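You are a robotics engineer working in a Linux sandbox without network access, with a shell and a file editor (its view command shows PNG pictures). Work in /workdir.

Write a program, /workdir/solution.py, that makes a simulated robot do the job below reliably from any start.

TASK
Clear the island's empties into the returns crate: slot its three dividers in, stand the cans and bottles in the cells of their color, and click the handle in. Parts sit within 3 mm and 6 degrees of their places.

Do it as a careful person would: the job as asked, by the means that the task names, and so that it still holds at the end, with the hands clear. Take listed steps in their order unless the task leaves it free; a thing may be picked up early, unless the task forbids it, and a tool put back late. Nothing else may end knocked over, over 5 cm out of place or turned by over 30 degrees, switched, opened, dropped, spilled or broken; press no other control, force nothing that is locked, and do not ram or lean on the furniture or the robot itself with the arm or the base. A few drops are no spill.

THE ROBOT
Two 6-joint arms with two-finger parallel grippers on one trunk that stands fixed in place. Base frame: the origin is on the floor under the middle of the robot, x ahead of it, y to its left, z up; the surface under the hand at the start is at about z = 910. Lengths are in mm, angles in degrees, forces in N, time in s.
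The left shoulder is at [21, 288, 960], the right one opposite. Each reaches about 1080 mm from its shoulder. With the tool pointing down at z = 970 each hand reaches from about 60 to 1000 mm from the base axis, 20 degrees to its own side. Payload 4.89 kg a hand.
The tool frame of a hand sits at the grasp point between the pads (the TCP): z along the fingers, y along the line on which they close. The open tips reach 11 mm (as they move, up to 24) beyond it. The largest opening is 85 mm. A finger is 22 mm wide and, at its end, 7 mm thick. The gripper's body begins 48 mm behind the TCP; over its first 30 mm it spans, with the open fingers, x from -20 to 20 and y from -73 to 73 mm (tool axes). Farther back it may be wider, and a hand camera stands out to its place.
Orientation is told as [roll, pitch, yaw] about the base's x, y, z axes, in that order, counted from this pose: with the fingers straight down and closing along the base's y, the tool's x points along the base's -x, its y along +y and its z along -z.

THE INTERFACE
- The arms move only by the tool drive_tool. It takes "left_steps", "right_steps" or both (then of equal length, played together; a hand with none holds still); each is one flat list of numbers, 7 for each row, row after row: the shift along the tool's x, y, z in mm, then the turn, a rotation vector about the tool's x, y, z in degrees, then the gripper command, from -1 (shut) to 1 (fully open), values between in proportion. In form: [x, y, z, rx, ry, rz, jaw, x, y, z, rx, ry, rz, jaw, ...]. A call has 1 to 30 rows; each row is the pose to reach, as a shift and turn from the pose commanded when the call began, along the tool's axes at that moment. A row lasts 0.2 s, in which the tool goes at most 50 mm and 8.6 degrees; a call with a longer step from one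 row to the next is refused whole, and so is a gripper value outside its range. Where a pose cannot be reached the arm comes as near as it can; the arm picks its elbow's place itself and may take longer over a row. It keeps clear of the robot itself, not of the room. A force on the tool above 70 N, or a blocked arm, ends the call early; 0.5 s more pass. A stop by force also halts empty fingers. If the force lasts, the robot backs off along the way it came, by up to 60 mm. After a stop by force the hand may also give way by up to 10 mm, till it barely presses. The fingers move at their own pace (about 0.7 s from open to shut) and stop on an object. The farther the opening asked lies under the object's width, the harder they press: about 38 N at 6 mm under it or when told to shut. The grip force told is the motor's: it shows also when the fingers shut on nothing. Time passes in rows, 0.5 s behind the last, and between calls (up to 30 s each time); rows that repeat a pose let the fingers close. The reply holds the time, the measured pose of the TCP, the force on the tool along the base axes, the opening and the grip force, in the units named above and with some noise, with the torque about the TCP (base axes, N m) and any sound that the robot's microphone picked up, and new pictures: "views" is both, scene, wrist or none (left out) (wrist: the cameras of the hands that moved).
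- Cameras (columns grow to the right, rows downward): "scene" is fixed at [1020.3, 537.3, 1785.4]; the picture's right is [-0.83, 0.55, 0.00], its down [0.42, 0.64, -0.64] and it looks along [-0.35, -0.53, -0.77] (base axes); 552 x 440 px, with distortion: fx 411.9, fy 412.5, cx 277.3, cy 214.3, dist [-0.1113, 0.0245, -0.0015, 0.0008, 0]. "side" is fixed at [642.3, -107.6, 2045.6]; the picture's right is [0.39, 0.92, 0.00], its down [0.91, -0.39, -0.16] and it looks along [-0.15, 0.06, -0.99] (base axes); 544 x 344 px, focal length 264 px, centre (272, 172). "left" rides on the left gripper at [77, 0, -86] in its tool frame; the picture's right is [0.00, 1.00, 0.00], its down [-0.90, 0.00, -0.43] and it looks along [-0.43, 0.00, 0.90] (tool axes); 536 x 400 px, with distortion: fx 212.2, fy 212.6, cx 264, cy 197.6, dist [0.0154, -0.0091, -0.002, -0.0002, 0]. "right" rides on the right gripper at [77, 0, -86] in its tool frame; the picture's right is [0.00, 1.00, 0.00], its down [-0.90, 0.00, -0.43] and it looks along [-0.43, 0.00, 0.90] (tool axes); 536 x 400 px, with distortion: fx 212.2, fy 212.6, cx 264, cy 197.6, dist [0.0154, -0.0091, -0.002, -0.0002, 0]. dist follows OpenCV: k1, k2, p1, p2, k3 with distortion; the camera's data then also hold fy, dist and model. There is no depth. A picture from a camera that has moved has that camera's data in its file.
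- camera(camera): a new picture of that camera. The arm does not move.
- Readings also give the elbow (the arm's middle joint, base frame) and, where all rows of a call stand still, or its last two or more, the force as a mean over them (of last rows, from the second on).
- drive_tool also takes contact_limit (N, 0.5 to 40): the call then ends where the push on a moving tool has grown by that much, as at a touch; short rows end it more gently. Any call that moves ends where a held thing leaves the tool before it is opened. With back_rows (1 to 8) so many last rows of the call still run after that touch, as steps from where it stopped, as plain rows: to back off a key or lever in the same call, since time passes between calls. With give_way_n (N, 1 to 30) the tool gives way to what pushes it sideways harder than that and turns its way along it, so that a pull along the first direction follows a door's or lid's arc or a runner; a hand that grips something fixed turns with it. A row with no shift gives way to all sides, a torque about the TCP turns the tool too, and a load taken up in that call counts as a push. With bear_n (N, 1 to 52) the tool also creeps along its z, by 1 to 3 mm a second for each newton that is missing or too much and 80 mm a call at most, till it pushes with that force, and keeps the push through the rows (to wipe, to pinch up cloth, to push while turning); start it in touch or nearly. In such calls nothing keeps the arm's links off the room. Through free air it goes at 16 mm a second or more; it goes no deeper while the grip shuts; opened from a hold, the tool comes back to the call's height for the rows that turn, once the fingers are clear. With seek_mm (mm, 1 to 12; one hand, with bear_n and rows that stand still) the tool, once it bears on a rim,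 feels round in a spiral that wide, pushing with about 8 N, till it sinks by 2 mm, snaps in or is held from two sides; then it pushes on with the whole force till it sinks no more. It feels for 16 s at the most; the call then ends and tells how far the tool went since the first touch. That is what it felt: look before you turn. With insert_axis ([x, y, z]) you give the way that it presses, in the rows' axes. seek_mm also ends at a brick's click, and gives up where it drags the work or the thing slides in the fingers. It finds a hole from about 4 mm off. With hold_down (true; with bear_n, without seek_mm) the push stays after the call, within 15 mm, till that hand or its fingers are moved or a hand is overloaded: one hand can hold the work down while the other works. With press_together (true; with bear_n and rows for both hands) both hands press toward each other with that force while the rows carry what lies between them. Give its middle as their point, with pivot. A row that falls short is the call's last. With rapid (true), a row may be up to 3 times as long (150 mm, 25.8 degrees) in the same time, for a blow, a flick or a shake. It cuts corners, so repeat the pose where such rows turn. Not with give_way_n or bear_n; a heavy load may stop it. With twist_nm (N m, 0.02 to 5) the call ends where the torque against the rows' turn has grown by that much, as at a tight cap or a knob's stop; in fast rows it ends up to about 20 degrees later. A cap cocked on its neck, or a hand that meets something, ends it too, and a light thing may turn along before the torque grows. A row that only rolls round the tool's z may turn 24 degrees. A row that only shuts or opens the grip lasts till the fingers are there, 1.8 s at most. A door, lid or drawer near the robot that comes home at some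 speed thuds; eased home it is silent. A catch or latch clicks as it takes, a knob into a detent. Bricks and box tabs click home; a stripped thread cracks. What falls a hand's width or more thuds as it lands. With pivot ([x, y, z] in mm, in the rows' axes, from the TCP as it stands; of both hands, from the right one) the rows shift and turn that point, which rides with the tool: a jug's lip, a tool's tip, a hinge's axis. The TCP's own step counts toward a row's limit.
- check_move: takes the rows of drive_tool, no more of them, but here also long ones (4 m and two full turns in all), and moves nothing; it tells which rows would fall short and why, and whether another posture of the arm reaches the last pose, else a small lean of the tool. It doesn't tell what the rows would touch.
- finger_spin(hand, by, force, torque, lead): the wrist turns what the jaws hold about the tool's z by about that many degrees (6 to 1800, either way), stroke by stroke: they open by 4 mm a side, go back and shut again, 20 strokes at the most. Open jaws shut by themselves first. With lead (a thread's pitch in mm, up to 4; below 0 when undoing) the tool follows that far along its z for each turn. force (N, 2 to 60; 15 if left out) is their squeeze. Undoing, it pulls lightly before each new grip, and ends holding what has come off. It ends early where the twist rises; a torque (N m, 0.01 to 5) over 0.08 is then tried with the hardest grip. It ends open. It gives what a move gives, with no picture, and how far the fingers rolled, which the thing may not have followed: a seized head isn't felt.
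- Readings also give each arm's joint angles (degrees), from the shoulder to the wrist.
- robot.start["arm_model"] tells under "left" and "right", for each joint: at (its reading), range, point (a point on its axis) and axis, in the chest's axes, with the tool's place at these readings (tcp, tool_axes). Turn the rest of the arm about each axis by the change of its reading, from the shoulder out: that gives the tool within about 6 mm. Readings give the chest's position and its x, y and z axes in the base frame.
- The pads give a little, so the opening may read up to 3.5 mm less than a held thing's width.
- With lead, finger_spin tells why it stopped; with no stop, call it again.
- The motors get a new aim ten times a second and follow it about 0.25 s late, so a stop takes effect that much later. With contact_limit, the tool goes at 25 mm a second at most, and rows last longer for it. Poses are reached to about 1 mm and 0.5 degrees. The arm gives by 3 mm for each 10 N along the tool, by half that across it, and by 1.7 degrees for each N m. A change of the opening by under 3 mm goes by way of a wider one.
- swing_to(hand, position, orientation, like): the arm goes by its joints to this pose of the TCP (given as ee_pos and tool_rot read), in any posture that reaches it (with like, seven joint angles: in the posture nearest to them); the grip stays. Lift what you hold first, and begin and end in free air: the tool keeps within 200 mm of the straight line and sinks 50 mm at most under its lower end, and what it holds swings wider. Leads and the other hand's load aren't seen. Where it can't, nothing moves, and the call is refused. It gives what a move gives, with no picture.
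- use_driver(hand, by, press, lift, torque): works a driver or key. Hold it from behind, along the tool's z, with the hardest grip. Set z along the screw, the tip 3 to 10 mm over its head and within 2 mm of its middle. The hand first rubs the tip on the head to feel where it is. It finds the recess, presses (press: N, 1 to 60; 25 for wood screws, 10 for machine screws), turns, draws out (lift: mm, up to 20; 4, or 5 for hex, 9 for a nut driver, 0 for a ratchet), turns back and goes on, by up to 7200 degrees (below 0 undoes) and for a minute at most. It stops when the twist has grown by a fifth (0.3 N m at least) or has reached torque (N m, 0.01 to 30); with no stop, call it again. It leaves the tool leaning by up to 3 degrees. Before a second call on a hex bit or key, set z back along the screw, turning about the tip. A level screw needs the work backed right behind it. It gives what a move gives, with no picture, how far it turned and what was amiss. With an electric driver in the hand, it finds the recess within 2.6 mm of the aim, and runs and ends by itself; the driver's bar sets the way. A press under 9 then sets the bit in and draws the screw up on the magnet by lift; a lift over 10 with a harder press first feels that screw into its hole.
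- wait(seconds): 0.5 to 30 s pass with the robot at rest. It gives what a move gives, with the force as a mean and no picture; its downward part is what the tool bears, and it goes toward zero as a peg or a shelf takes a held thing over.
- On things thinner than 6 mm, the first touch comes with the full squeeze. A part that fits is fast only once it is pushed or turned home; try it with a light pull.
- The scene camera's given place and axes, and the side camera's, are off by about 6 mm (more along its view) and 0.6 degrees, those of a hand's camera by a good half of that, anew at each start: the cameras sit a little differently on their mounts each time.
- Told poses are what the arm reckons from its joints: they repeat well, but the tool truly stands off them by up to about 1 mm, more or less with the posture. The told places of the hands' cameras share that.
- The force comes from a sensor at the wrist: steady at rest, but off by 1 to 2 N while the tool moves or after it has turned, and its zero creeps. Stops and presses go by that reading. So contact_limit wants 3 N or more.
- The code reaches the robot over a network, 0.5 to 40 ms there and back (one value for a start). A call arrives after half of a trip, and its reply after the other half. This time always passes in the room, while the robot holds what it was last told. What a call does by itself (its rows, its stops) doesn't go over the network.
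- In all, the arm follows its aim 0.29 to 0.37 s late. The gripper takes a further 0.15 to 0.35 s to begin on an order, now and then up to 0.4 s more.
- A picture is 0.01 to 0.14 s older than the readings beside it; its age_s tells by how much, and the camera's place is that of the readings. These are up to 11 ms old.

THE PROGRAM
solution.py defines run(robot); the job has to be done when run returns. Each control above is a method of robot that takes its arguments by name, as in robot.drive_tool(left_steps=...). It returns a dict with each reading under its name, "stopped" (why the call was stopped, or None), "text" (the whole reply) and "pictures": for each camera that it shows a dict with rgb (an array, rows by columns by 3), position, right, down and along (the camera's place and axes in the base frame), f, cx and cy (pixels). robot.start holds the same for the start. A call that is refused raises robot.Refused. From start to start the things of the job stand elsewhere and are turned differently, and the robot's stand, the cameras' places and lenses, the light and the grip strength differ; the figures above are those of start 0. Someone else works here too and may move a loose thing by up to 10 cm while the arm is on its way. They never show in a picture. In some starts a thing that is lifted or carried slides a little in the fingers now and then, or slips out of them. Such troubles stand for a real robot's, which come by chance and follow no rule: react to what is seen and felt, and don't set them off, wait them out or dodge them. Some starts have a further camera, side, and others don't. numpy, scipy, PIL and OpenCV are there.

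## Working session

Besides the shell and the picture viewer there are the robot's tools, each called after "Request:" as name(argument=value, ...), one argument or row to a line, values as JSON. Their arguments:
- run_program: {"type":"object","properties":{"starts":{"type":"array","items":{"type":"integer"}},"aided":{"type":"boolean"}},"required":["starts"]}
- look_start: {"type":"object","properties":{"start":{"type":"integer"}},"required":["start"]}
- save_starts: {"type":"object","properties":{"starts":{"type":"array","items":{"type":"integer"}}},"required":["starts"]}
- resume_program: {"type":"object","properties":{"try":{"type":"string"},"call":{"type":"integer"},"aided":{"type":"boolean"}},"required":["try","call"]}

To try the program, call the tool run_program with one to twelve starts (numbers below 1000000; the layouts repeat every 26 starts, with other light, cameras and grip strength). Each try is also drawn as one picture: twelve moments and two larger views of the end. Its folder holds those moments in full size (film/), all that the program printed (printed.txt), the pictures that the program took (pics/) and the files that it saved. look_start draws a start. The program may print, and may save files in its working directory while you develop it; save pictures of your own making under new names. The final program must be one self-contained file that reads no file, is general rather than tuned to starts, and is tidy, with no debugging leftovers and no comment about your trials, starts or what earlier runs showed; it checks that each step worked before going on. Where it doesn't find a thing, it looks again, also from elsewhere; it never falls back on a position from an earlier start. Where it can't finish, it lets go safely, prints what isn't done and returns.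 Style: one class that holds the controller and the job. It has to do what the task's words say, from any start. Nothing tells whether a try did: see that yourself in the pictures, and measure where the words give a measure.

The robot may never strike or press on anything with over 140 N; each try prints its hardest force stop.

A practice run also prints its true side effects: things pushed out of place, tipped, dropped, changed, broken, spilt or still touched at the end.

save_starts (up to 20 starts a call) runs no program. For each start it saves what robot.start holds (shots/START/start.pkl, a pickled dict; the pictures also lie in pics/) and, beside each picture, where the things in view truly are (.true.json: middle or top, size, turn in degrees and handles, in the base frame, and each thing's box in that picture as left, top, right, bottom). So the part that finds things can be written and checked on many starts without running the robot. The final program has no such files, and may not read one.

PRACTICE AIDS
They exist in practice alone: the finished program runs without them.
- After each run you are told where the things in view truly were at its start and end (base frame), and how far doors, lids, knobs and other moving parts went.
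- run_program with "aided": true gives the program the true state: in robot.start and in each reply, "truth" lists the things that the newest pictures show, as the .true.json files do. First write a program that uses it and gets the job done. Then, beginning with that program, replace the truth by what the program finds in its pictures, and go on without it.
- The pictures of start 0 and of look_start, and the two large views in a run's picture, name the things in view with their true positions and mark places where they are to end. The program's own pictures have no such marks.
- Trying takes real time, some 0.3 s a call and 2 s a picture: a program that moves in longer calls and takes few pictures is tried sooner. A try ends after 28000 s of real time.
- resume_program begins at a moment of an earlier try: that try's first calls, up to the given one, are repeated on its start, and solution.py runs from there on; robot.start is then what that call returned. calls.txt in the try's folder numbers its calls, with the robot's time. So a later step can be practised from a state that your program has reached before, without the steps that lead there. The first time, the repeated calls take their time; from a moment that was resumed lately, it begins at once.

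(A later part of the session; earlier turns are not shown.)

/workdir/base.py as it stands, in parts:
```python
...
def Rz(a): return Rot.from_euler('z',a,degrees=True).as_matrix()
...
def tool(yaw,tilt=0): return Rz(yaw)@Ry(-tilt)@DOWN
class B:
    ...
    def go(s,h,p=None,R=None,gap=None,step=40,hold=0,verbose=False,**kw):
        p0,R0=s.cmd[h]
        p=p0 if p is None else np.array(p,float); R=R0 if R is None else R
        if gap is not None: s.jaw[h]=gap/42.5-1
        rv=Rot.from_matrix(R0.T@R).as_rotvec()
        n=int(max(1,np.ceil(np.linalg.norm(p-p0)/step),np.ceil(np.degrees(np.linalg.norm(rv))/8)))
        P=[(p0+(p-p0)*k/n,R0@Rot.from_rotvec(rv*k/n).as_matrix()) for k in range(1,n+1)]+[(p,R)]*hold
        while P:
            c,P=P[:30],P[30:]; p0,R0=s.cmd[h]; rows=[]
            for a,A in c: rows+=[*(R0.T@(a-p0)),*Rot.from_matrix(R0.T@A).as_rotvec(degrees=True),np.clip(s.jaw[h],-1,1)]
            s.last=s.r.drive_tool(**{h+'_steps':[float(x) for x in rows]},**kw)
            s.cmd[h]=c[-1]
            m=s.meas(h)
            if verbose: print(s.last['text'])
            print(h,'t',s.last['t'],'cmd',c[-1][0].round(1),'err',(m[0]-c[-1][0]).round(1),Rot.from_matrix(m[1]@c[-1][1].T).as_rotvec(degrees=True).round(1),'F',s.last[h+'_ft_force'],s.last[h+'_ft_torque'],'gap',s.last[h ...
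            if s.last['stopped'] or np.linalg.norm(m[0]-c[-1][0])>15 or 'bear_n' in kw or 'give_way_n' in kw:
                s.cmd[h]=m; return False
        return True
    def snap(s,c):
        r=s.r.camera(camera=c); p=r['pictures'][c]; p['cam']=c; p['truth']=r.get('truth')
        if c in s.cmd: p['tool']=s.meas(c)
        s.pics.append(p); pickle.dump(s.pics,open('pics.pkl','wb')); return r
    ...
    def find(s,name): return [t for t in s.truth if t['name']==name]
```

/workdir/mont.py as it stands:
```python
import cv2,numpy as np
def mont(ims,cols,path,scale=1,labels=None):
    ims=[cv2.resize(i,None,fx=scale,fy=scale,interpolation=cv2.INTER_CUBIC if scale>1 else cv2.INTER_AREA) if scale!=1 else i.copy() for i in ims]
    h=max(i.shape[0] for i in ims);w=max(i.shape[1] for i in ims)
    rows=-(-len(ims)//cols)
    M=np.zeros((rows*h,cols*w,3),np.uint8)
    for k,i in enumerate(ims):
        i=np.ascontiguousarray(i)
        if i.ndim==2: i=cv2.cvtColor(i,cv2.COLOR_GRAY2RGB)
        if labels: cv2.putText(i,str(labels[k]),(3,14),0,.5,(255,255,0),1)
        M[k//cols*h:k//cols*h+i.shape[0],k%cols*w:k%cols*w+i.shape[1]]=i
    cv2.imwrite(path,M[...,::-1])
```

View /workdir/v/a.jpg

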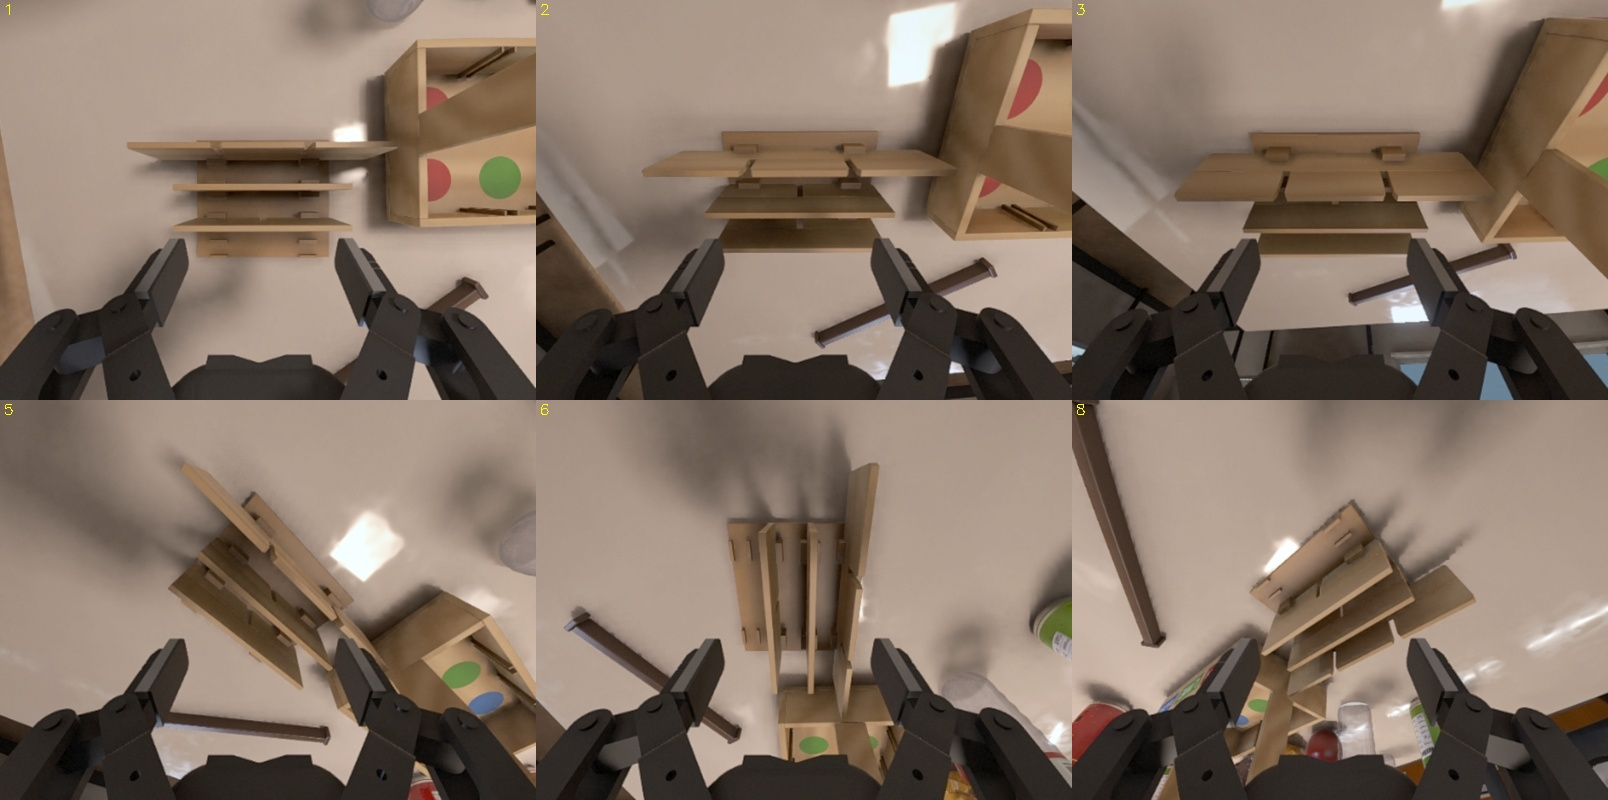

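View /workdir/v/b.jpg

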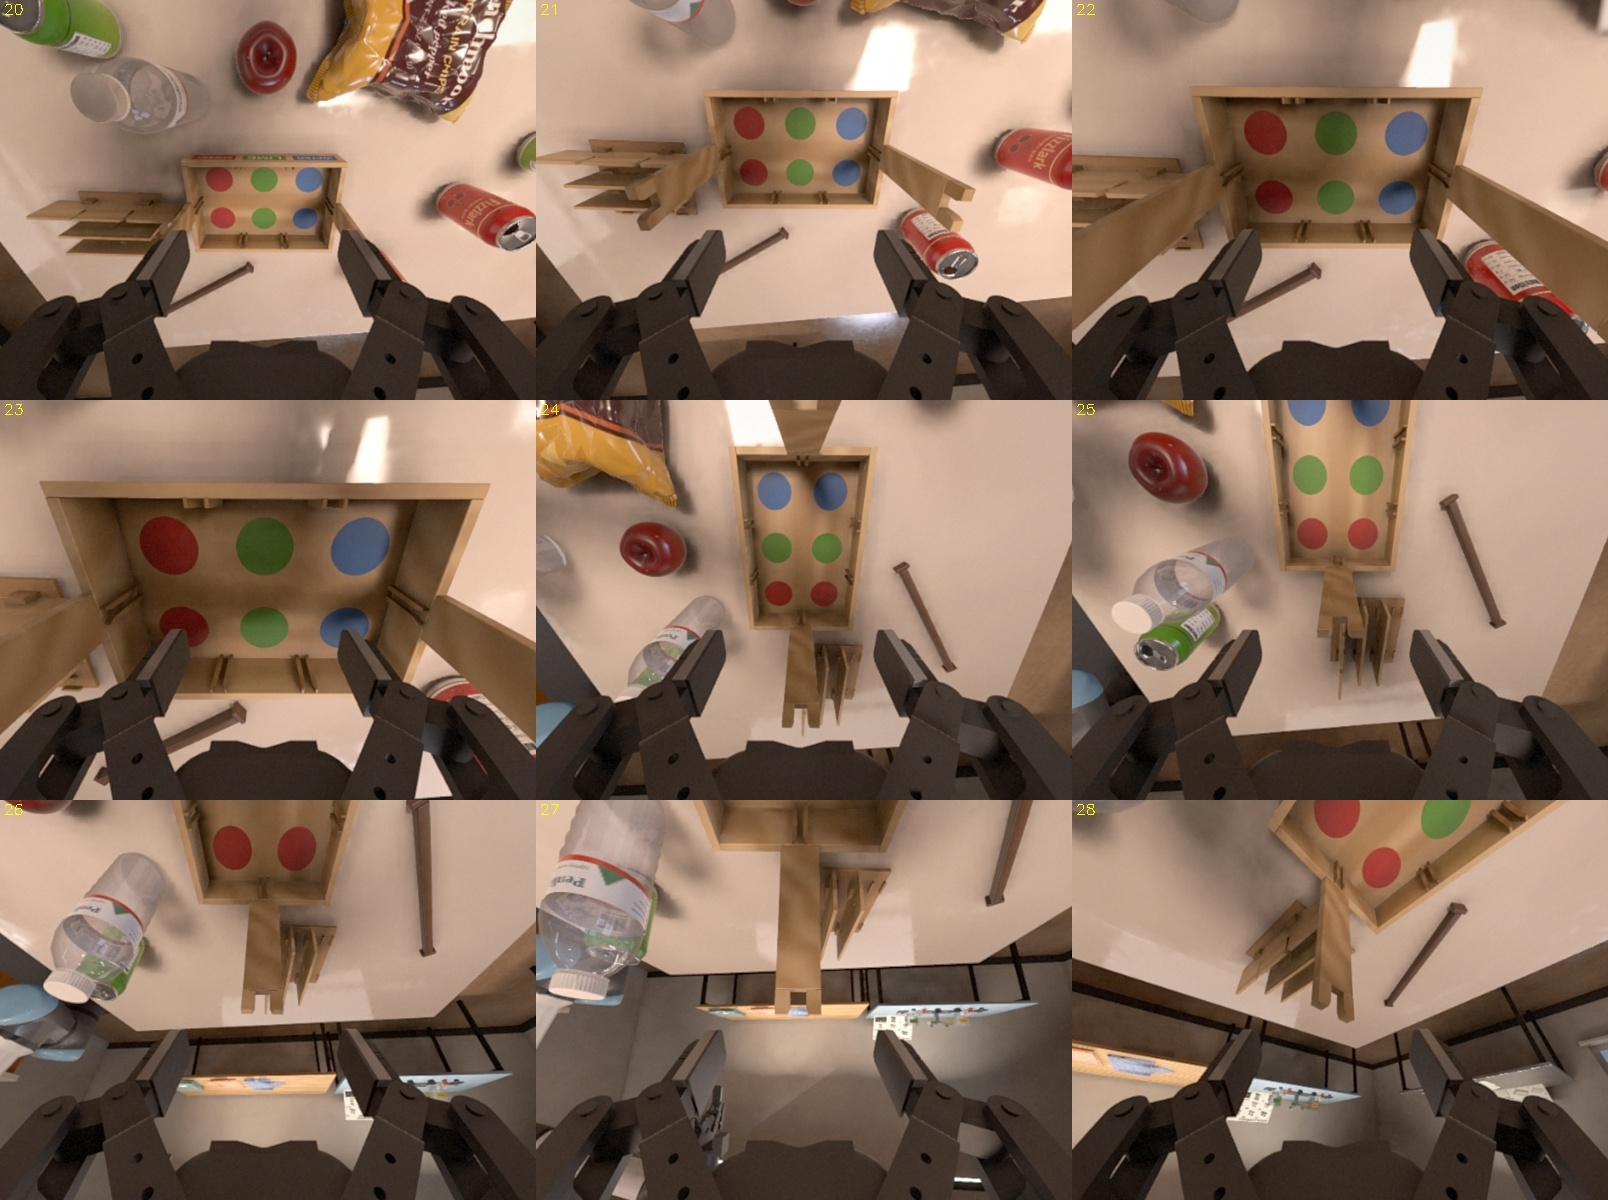

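```bash
cd /workdir; python3 -c "
import pickle; from mont import *
P=pickle.load(open('runs/004_start16/pics.pkl','rb')); print(len(P))
for i in [1,2,6,22,23,24]:
    p=P[i]; t,R=p['tool']; print(p['cam'],p['f'],p['fy'],p['cx'],p['cy'],p['dist'],(R.T@(p['position']-t)).round(2),(R.T@p['right']).round(4),(R.T@p['along']).round(4))
g=lambda i:(255*(P[i]['rgb']/255.)**.7).astype('uint8')
def c(i,x,y,w): return cv2.resize(g(i)[y:y+w*3//4,x:x+w],(520,390),interpolation=cv2.INTER_CUBIC)
mont([c(23,70,160,110),c(23,200,230,130),c(23,170,60,80),c(27,220,160,90),c(28,220,160,90),c(21,380,165,90),c(3,180,140,90),c(8,180,130,120),c(1,430,265,80)],3,'v/a.jpg')
"
```

```text
33
right 212.2 212.6 264.0 197.6 [ 0.0154 -0.0091 -0.002  -0.0002  0.    ] [ 76.81   0.42 -86.5 ] [-9.0e-04  1.0e+00 -1.3e-03] [-4.302e-01  9.000e-04  9.027e-01]
right 212.2 212.6 264.0 197.6 [ 0.0154 -0.0091 -0.002  -0.0002  0.    ] [ 76.35   0.22 -86.27] [-0.0014  1.     -0.0017] [-0.4299  0.001   0.9029]
right 212.2 212.6 264.0 197.6 [ 0.0154 -0.0091 -0.002  -0.0002  0.    ] [ 76.72  -0.76 -86.33] [-9.0e-04  1.0e+00 -1.1e-03] [-4.319e-01  6.000e-04  9.020e-01]
left 212.2 212.6 264.0 197.6 [ 0.0154 -0.0091 -0.002  -0.0002  0.    ] [ 7.681e+01 -7.000e-02 -8.593e+01] [-2.400e-03  9.999e-01  1.000e-04] [-0.4305 -0.0011  0.9026]
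left 212.2 212.6 264.0 197.6 [ 0.0154 -0.0091 -0.002  -0.0002  0.    ] [ 7.649e+01  2.000e-02 -8.617e+01] [-5.000e-04  9.999e-01 -2.000e-04] [-0.4294 -0.      0.9031]
left 212.2 212.6 264.0 197.6 [ 0.0154 -0.0091 -0.002  -0.0002  0.    ] [ 7.662e+01 -8.000e-02 -8.580e+01] [-9.0000e-04  1.0001e+00  1.2000e-03] [-0.4297 -0.0013  0.9029]
```

View /workdir/v/a.jpg

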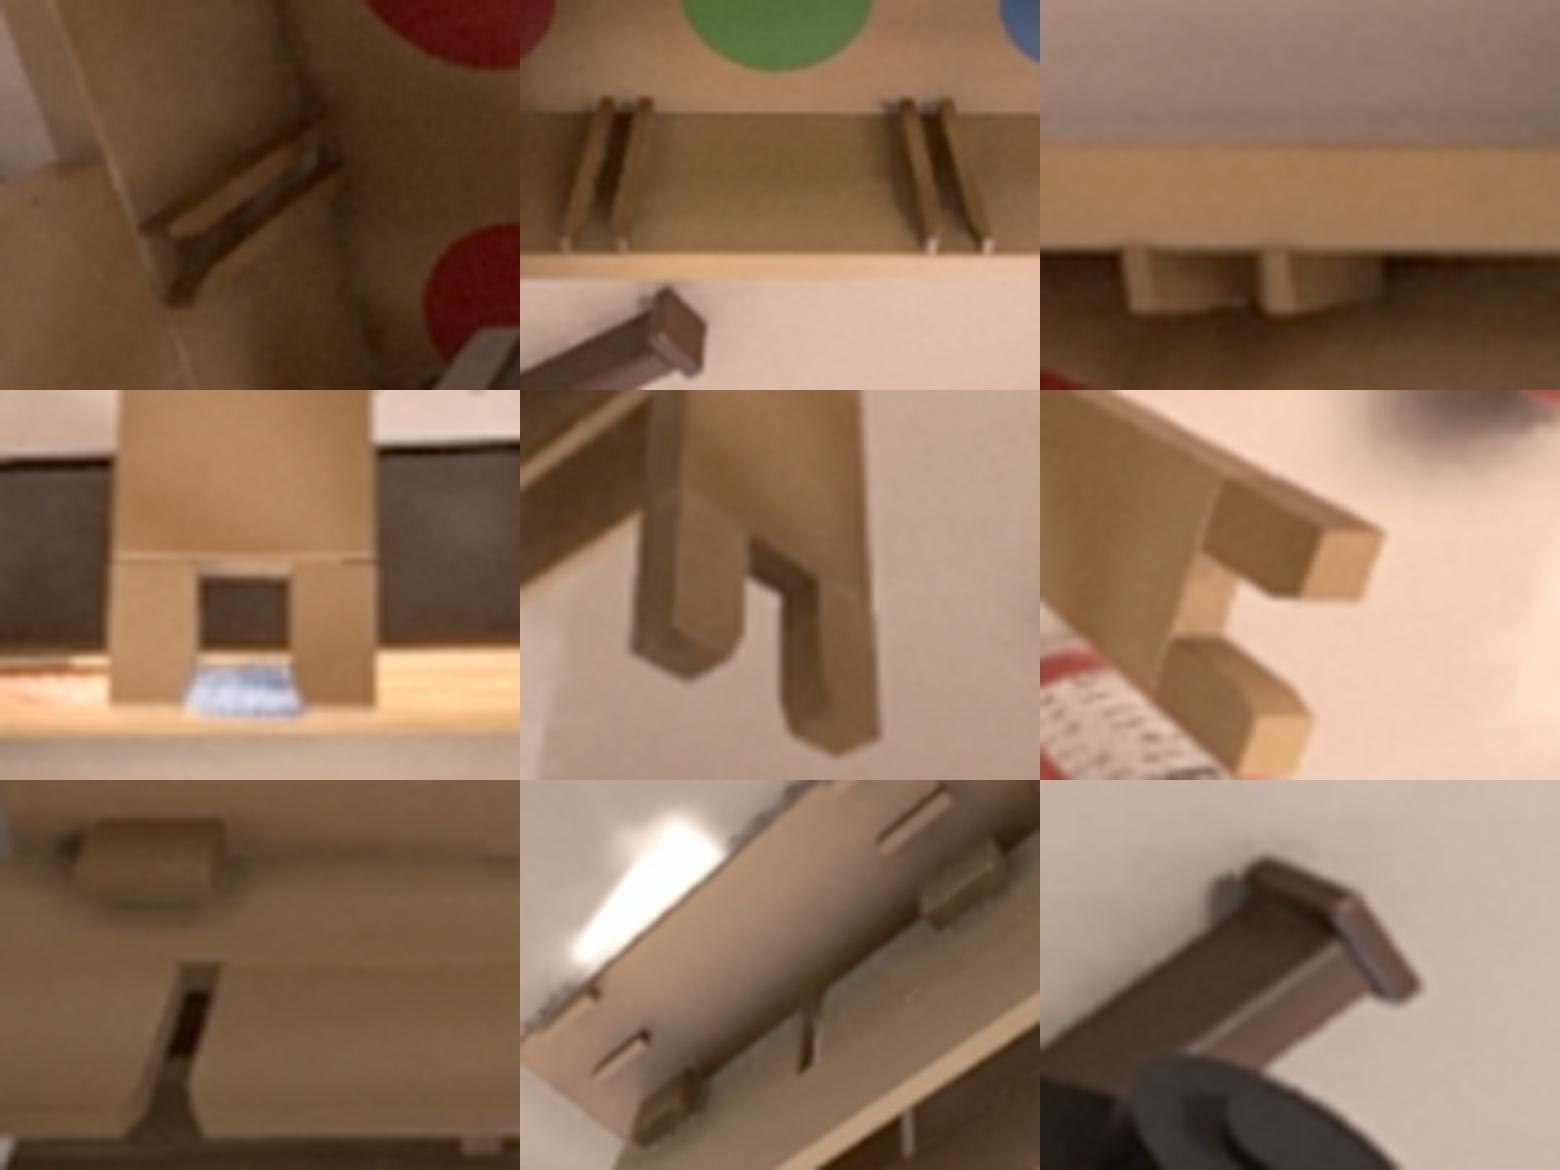

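```bash
cd /workdir; cat > vt.py <<'E'
import numpy as np, cv2, pickle
from scipy.optimize import least_squares
from base import *
from mont import mont
np.set_printoptions(suppress=True,linewidth=200,precision=2)
class Cam:
    def __init__(s,p,m=np.zeros(6)):
        R=np.array([p['right'],p['down'],p['along']]).T; u,_,v=np.linalg.svd(R); R=u@v
        s.o=np.array(p['position'])+R@m[:3]; s.R=R@Rot.from_rotvec(m[3:6],degrees=True).as_matrix()
        s.K=np.array([[p['f'],0,p['cx']],[0,p.get('fy',p['f']),p['cy']],[0,0,1.]]); s.d=np.array(p.get('dist',np.zeros(5)),float); s.rgb=p['rgb']
        if len(m)>6: s.K[0,0]+=m[6];s.K[1,1]+=m[6]+m[7];s.K[0,2]+=m[8];s.K[1,2]+=m[9]
        if len(m)>10: s.d[0]+=m[10]/100
    def px(s,X):
        X=np.asarray(X,float); q=(X-s.o)@s.R; x=q[...,0]/q[...,2]; y=q[...,1]/q[...,2]; r=np.minimum(x*x+y*y,3); k1,k2,p1,p2,_=s.d
        g=1+k1*r+k2*r*r
        return np.stack([(x*g+2*p1*x*y+p2*(r+2*x*x))*s.K[0,0]+s.K[0,2],(y*g+p1*(r+2*y*y)+2*p2*x*y)*s.K[1,1]+s.K[1,2]],-1)
    def ray(s,uv):
        q=cv2.undistortPoints(np.asarray(uv,float).reshape(-1,1,2),s.K,s.d)[:,0]
        return np.c_[q,np.ones(len(q))]@s.R.T
    def atz(s,uv,z):
        r=s.ray(uv); return s.o+r*((z-s.o[2])/r[:,2:])
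    def rect(s,O,U,V,ur,vr,res,grid=10,gam=.7):
        u=np.arange(*ur,res);v=np.arange(*vr,res)
        X=np.array(O)+u[None,:,None]*np.array(U)+v[:,None,None]*np.array(V)
        m=s.px(X).astype('f4'); im=cv2.remap(s.rgb,m[...,0],m[...,1],cv2.INTER_CUBIC)
        im=(255*(im/255.)**gam).astype('uint8')
        if grid:
            for a in np.arange(np.ceil(ur[0]/grid)*grid,ur[1],grid):
                x=int(round((a-ur[0])/res)); cv2.putText(im,'%d'%a,(x-8,10),0,.35,(255,255,0),1)
                for b in np.arange(np.ceil(vr[0]/grid)*grid,vr[1],grid):
                    y=int(round((b-vr[0])/res)); cv2.drawMarker(im,(x,y),(0,255,255),cv2.MARKER_CROSS,4); cv2.putText(im,'%d'%b,(0,y+4),0,.35,(255,255,0),1)
        return im
def edge(cam,X,N,w,F):
    t=np.linspace(-w,w,41); m=cam.px(X[:,None]+t[None,:,None]*N[:,None]).astype('f4')
    S=cv2.remap(F,m[...,0],m[...,1],cv2.INTER_CUBIC); a=S[:,:5].mean(1);b=S[:,-5:].mean(1); d=b-a
    al=((S-a[:,None])*d[:,None]).sum(-1)/(d*d).sum(-1)[:,None].clip(1e-6)
    off=w-2*w*al.mean(1)
    ok=(np.linalg.norm(d,axis=1)>20)&(m.min((1,2))>1)&(m[...,0].max(1)<534)&(m[...,1].max(1)<228)
    return off,ok
E
cat > m1.py <<'E'
from vt import *
P=pickle.load(open('runs/004_start16/pics.pkl','rb'))
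I=[17,18,19,20,21,22,23,24,25,26,28,29,30]
a=np.arange(32)*np.pi/16; N=np.c_[np.cos(a),np.sin(a),0*a]
for nm in (6,11):
  x=np.r_[721,63,918,83,77,76,24,np.zeros(nm)]
  def cen(x,i,j): return x[:3]+Rz(x[3])@[i*x[4],j*x[5],0]
  for w in (12,9,6,5,4,4):
    obs=[]
    for k in I:
        c=Cam(P[k],x[7:]); F=P[k]['rgb'].astype('f4')
        for i in(-1,0,1):
            for j in(-.5,.5):
                X=cen(x,i,j)+x[6]*N; off,ok=edge(c,X,N,w,F)
                if ok.sum()>29: obs.append((k,i,j,c.px(X+off[:,None]*N)[ok]))
    def res(x):
        C={k:Cam(P[k],x[7:]) for k in I}
        return np.concatenate([np.linalg.norm(C[k].atz(uv,x[2])-cen(x,i,j),axis=1)-x[6] for k,i,j,uv in obs])
    r=least_squares(res,x,loss='cauchy',f_scale=w/12); x=r.x; print(len(obs),x,np.median(abs(r.fun)))
  np.save(f'xl{nm}.npy',x)
E
python3 m1.py
```

```text
51 [721.86  63.58 918.97  82.47  78.8   79.6   23.34   0.45   2.12   0.02  -0.14   0.08   0.06] 0.5684337374756243
49 [721.86  63.31 919.23  82.53  78.9   79.39  23.53   0.38   1.84  -0.01  -0.19   0.08   0.02] 0.32065944390359746
54 [721.91  63.22 919.34  82.58  78.99  79.18  23.62   0.18   1.69  -0.11  -0.23   0.12   0.02] 0.2071089074570942
54 [721.89  63.21 919.35  82.59  79.    79.16  23.65   0.15   1.8   -0.08  -0.21   0.12   0.02] 0.16246120698738764
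55 [721.88  63.19 919.4   82.6   79.    79.13  23.68   0.13   1.86  -0.07  -0.2    0.13   0.02] 0.13843766301080862
55 [721.88  63.19 919.4   82.6   78.99  79.12  23.68   0.13   1.86  -0.07  -0.2    0.13   0.02] 0.1372477505984513
51 [722.03  63.69 918.3   82.42  78.81  79.72  23.37   0.29   1.95   1.32   0.58  -0.09   0.05  -0.04  -0.38  -0.87  -2.74   0.85] 0.5744077023754848
49 [721.97  63.36 918.92  82.51  78.9   79.46  23.54   0.29   1.89  -0.23   0.27   0.01   0.02   0.55  -0.22  -0.41  -1.69   0.75] 0.3072115997067151
54 [721.98  63.26 919.09  82.56  78.98  79.24  23.63   0.16   1.68  -0.53   0.05   0.     0.01   0.62  -0.12  -0.51  -1.01   0.28] 0.1937441549868062
54 [721.94  63.24 919.16  82.58  78.99  79.21  23.66   0.12   1.79  -0.35  -0.     0.01   0.01   0.41  -0.05  -0.51  -0.75   0.16] 0.1566012707991895
55 [721.93  63.22 919.25  82.59  78.99  79.18  23.68   0.12   1.84  -0.19  -0.02   0.     0.01   0.28  -0.03  -0.53  -0.68   0.12] 0.1339941237836726
55 [721.93  63.22 919.25  82.59  78.99  79.18  23.69   0.12   1.83  -0.18  -0.02  -0.     0.01   0.27  -0.02  -0.54  -0.69   0.12] 0.13374827410989099
```

```bash
cd /workdir; cat > m2.py <<'E'
from vt import *
P=pickle.load(open('runs/004_start16/pics.pkl','rb'))
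x=np.load('xl11.npy'); O=np.r_[x[:2],911]; U,V,W=Rz(x[3]).T
C=lambda k:Cam(P[k],x[7:])
ims=[C(27).rect(O-116*U,V,W,(-30,30),(180,228),.12,5),
C(26).rect(O-116*U,V,W,(-30,30),(180,228),.12,5),
C(28).rect(O-116*U,V,W,(-30,30),(180,228),.12,5),
C(23).rect(O+76.5*V,U,W,(0,100),(0,80),.2),
C(23).rect(O-116*U,V,W,(-50,50),(0,80),.2),
C(23).rect(O-22*V,U,W,(-150,-50),(30,110),.2),
C(29).rect(O-22*V,U,W,(-150,-90),(180,228),.12,5),
C(23).rect(O+58*W,U,V,(-130,-20),(-95,-10),.22),
C(22).rect(O+58*W,U,V,(-130,-20),(-95,-10),.22),
]
mont(ims,3,'v/a.jpg')
E
python3 m2.py
```

```text
(no output)
```

View /workdir/v/a.jpg

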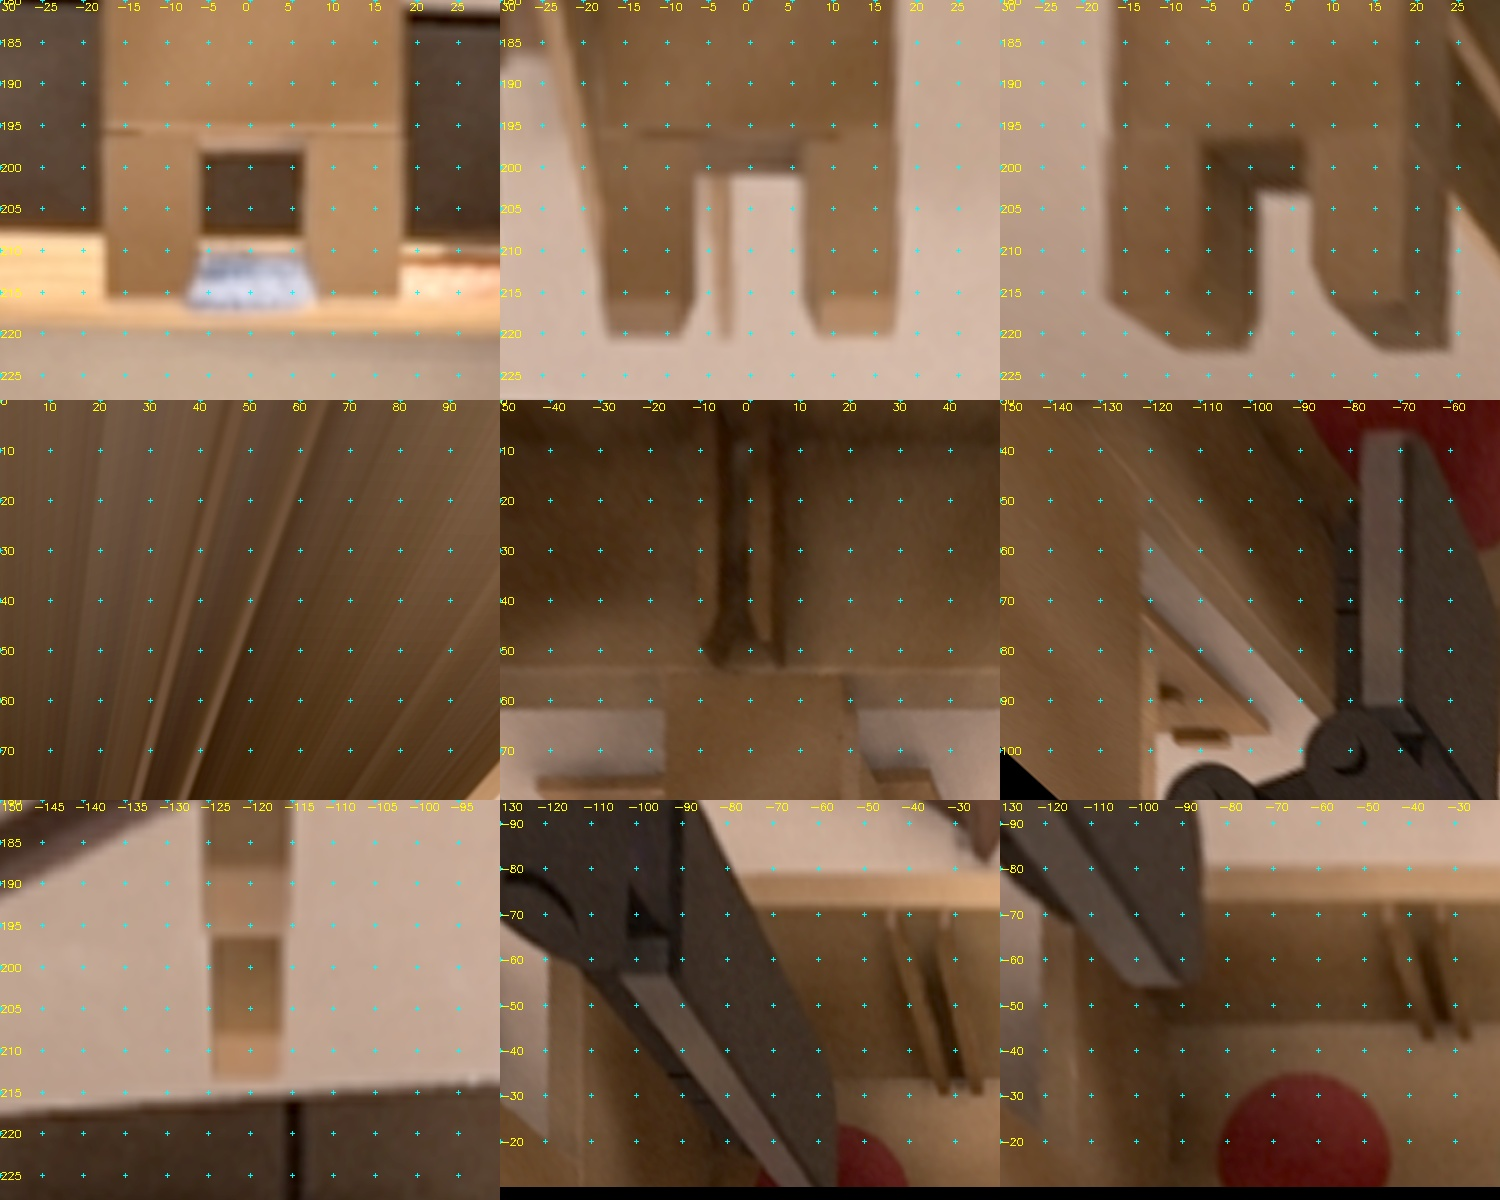

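```bash
cd /workdir; sed -i "s/{k:v for k,v in s.last.items() if not k.startswith(('left_','right_','chest'))/{k:v for k,v in s.last.items() if 'joints allow' not in k and not k.startswith(('left_','right_','chest'))/" base.py
cat base.py > solution.py; cat >> solution.py <<'E'
def run(robot):
    b=B(robot); h='right'
    def T(name,cam='scene'):
        r=b.snap(cam); print('   TRUE',[(t['name'],t['centre'],t.get('yaw'),t.get('tilt')) for t in r['truth'] if t['name'] in (name,'returns crate')]); return r['truth']
    c=b.find('returns crate')[0]; C=np.array(c['centre']); C[2]=0; ya=c['yaw']
    b.go('right',[450,-120,1280],tool(0),hold=2)
    b.go('left',[450,60,1260],tool(-90,55),hold=2); b.snap('left')
    b.go('right',None,tool(-90),hold=2); b.snap('left')
    b.go('right',gap=30,hold=2); b.snap('left'); b.snap('right')
    b.go('right',gap=0,hold=2); b.snap('left'); b.snap('right')
    b.go('left',[450,450,1260],tool(0))
    D=b.find('long divider')+b.find('short divider')
    for k,d in enumerate(D):
        L=np.array(d['centre']); L[2]=0; yl=d['yaw']
        b.go(h,L+[0,0,1170],tool(yl),gap=26,hold=1)
        b.go(h,L+[0,0,1030],hold=2); T(d['name'],h)
        b.go(h,L+[0,0,968],hold=2); T(d['name'],h)
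        b.go(h,gap=0,hold=2,verbose=k==0); T(d['name'],h)
        b.go(h,L+[0,0,1000],step=10)
        b.go(h,L+[0,0,1060],hold=2); T(d['name'],h)
        A=Rz(ya)
        if k==0:
            b.go(h,C+A@[-300,100,1100],tool(ya))
            b.go(h,C+A@[0,100,1100],tool(ya))
            b.go(h,C+A@[0,40,1100],tool(ya)); T(d['name'],h)
            b.go(h,C+A@[0,40,1025],tool(ya),hold=2); T(d['name'],h)
            b.go(h,C+A@[0,0,1025],contact_limit=6,hold=2); T(d['name'],h)
            P=C
        else:
            P=C+A@[39.5*(3-2*k),0,0]
            b.go(h,C+A@[-300,100,1100],tool(ya))
            b.go(h,C+A@[0,100,1100],tool(ya))
            b.go(h,C+A@[0,50,1080],tool(ya-90))
            b.go(h,P+[0,0,1040],tool(ya-90),hold=2); T(d['name'],h)
        for z in (1022,1005,990,975,962):
            if not b.go(h,P+[0,0,z],contact_limit=10,step=4,hold=2): print(b.last['text'][-400:]); break
        T(d['name'],h)
        b.go(h,P+[0,0,955],contact_limit=25,step=3,hold=2); T(d['name'],h)
        b.go(h,gap=26,hold=1)
        b.go(h,P+[0,0,1080],hold=2); t=T(d['name'],h)
        c=[x for x in t if x['name']=='returns crate'][0]; C=np.array(c['centre']); C[2]=0; ya=c['yaw']
        b.go(h,C+A@[0,70,1170])
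    d=b.find('handle bar')[0]; L=np.array(d['centre']); z=L[2]; L[2]=0; yl=d['yaw']; A=Rz(ya)
    b.go(h,L+[0,0,1170],tool(yl),gap=50,hold=1)
    b.go(h,L+[0,0,1080],hold=2); T(d['name'],h)
    b.go(h,L+[0,-60,970],hold=2); T(d['name'],h)
    b.go(h,L+[0,-125,970],tool(yl-90),gap=85,hold=2); T(d['name'],h)
    b.go(h,L+[0,0,1000],tool(yl),gap=40,hold=2); T(d['name'],h)
    b.go(h,L+[0,0,z+19],contact_limit=8,hold=2); T(d['name'],h)
    b.go(h,gap=0,hold=2); T(d['name'],h)
    b.go(h,L+[0,0,1165],hold=2); T(d['name'],h)
    b.go(h,C+[0,0,1165],tool(ya),hold=2); T(d['name'],h)
    for z in (1150,1143,1136,1125):
        if not b.go(h,C+[0,0,z],contact_limit=10,step=3,hold=2): break
    T(d['name'],h)
    b.go(h,C+[0,0,1115],contact_limit=30,step=2,hold=2); T(d['name'],h); print(b.last['text'][-400:])
    b.go(h,gap=40,hold=1)
    b.go(h,C+[0,0,1170],hold=2); T(d['name'],h)
E
```

```text
(no output)
```

Request:
run_program(
  starts=[25],
  aided=true,
)

```text
start 25: the program ran to its end; ended at 100 s after 108 calls; force stops 3, the hardest at 73 N; side effects: none; picture: runs/005_start25/film.png
truly, at the start (base frame, mm): returns crate middle [692.0, 15.0, 1018.0], turned 102.0 degrees; long divider middle [659.0, -299.0, 949.0], turned 107.0 degrees; short divider middle [726.0, -279.0, 949.0], turned 107.0 degrees; short divider middle [693.0, -289.0, 949.0], turned 107.0 degrees; soda can middle [873.0, -63.0, 971.0], turned -12.0 degrees; soda can middle [892.0, 190.0, 971.0], turned -112.0 degrees; soda can middle [458.0, -276.0, 971.0], turned 82.0 degrees; soda can middle [713.0, 353.0, 971.0], turned 49.0 degrees; empty water bottle middle [477.0, -94.0, 1010.0], turned 85.0 degrees; empty water bottle middle [561.0, -190.0, 1010.0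], turned 23.0 degrees; handle bar middle [757.0, -270.0, 927.0], turned 107.0 degrees; bottle cap middle [477.0, -94.0, 1108.0], turned 85.0 degrees; bottle cap middle [561.0, -190.0, 1108.0], turned 23.0 degrees; apple middle [511.0, 41.0, 944.0], turned 120.0 degrees; slotted block middle [704.0, -286.0, 922.0], turned 107.0 degrees; chip bag middle [505.0, 225.0, 945.0]
truly, at the end (base frame, mm): returns crate middle [692.0, 15.0, 1018.0], turned 102.0 degrees; long divider middle [659.0, -300.0, 949.0], turned 107.0 degrees; short divider middle [720.0, -257.0, 949.0], turned 107.0 degrees; short divider middle [690.0, -280.0, 949.0], turned 107.0 degrees; soda can middle [873.0, -63.0, 971.0], turned -12.0 degrees; soda can middle [892.0, 190.0, 971.0], turned -112.0 degrees; soda can middle [458.0, -276.0, 971.0], turned 82.0 degrees; soda can middle [713.0, 353.0, 971.0], turned 49.0 degrees; empty water bottle middle [477.0, -94.0, 1010.0], turned 85.0 degrees; empty water bottle middle [561.0, -190.0, 1010.0], turned 23.0 degrees; handle bar middle [757.0, -270.0, 927.0], turned 107.0 degrees; slotted block middle [704.0, -286.0, 922.0], turned 107.0 degrees; bottle cap middle [561.0, -190.0, 1108.0], turned 23.0 degrees; tongs arm middle [418.0, 600.0, 983.0], turned to -0.0 degrees (shut 0.0, open 8.0); serving tongs middle [405.0, 611.0, 986.0], turned -135.0 degrees; bottle cap middle [477.0, -94.0, 1108.0], turned 85.0 degrees
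truly, parts that move: tongs arm turns from 0 (shut) to 8 (open) degrees: -0 at the start, -0 to -0 on the way, -0 at the end
stops so far': '3, the hardest at 73 N'}
   TRUE [('returns crate', [692.0, 15.0, 1018.0], 102.0, 0), ('handle bar', [757.0, -270.0, 927.0], 107.0, 0)]
right t 92.3 cmd [ 692.   15. 1165.] err [  64.4 -327.  -142.7] [ 2.6 -7.5 78.4] F [-0.2, 0.4, -0.3] [-0.04, -0.05, 0.0] gap 0.0 34.0 None {'right hand out of reach, approached as far as the arm can': 'row 1 (row 1: joint 6 at its end (1 is at the shoulder); short by 36.0 mm and 8.0 degrees)', 'stops so far': '3, the hardest at 73 N'}
   TRUE [('returns crate', [692.0, 15.0, 1018.0], 102.0, 0), ('handle bar', [757.0, -270.0, 927.0], 107.0, 0)]
right t 94.4 cmd [ 740.2 -229.6 1054.5] err [ 12.5 -68.3 -26.5] [0.5 0.  1. ] F [0.4, -0.2, 0.4] [0.04, 0.08, 0.0] gap 0.0 35.0 None {'right hand out of reach, approached as far as the arm can': 'row 7 (row 7: joint 6 at its end (1 is at the shoulder); short by 5.0 mm and 1.0 degrees)', 'stops so far': '3, the hardest at 73 N'}
   TRUE [('returns crate', [692.0, 15.0, 1018.0], 102.0, 0), ('handle bar', [757.0, -270.0, 927.0], 107.0, 0)]
right t 97.0 cmd [ 741.7 -241.4 1043.7] err [  8.1 -43.9 -10.5] [ 0. -0.  1.] F [-0.5, -0.3, -0.7] [0.04, -0.09, 0.0] gap 0.0 34.6 None {'right hand out of reach, approached as far as the arm can': 'row 9 (row 9: joint 6 at its end (1 is at the shoulder); short by 4.0 mm and 1.0 degrees)', 'stops so far': '3, the hardest at 73 N'}
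   TRUE [('returns crate', [692.0, 15.0, 1018.0], 102.0, 0), ('handle bar', [757.0, -270.0, 927.0], 107.0, 0)]
.4, 83.0, 175.3]
right_elbow: [245.1, -420.9, 1343.0]
right hand out of reach, approached as far as the arm can: row 9 (row 9: joint 6 at its end (1 is at the shoulder); short by 4.0 mm and 1.0 degrees)
right joints allow a turn about the tool's z of: [0.0, -350.0]
chest position: [0.0, 0.1, 960.1]
chest axes: [[1.0, 0.0, 0.0], [0.0, 1.0, 0.0], [0.0, 0.0, 1.0]]
stops so far: 3, the hardest at 73 N
right t 98.8 cmd [ 749.8 -285.3 1033.2] err [0. 0. 0.] [0. 0. 0.] F [-0.2, -0.3, -0.7] [0.06, -0.04, 0.0] gap 40.0 0.0 None {'stops so far': '3, the hardest at 73 N'}
right t 99.7 cmd [ 692.   15. 1170.] err [  55.6 -290.9 -131.3] [0.5 0.  0.4] F [-0.2, -0.6, -0.2] [0.11, -0.03, -0.02] gap 40.0 0.1 None {'right hand out of reach, approached as far as the arm can': 'row 1 (row 1: joint 6 at its end (1 is at the shoulder); short by 26.0 mm and 1.0 degrees)', 'stops so far': '3, the hardest at 73 N'}
   TRUE [('returns crate', [692.0, 15.0, 1018.0], 102.0, 0), ('handle bar', [757.0, -270.0, 927.0], 107.0, 0)]
```

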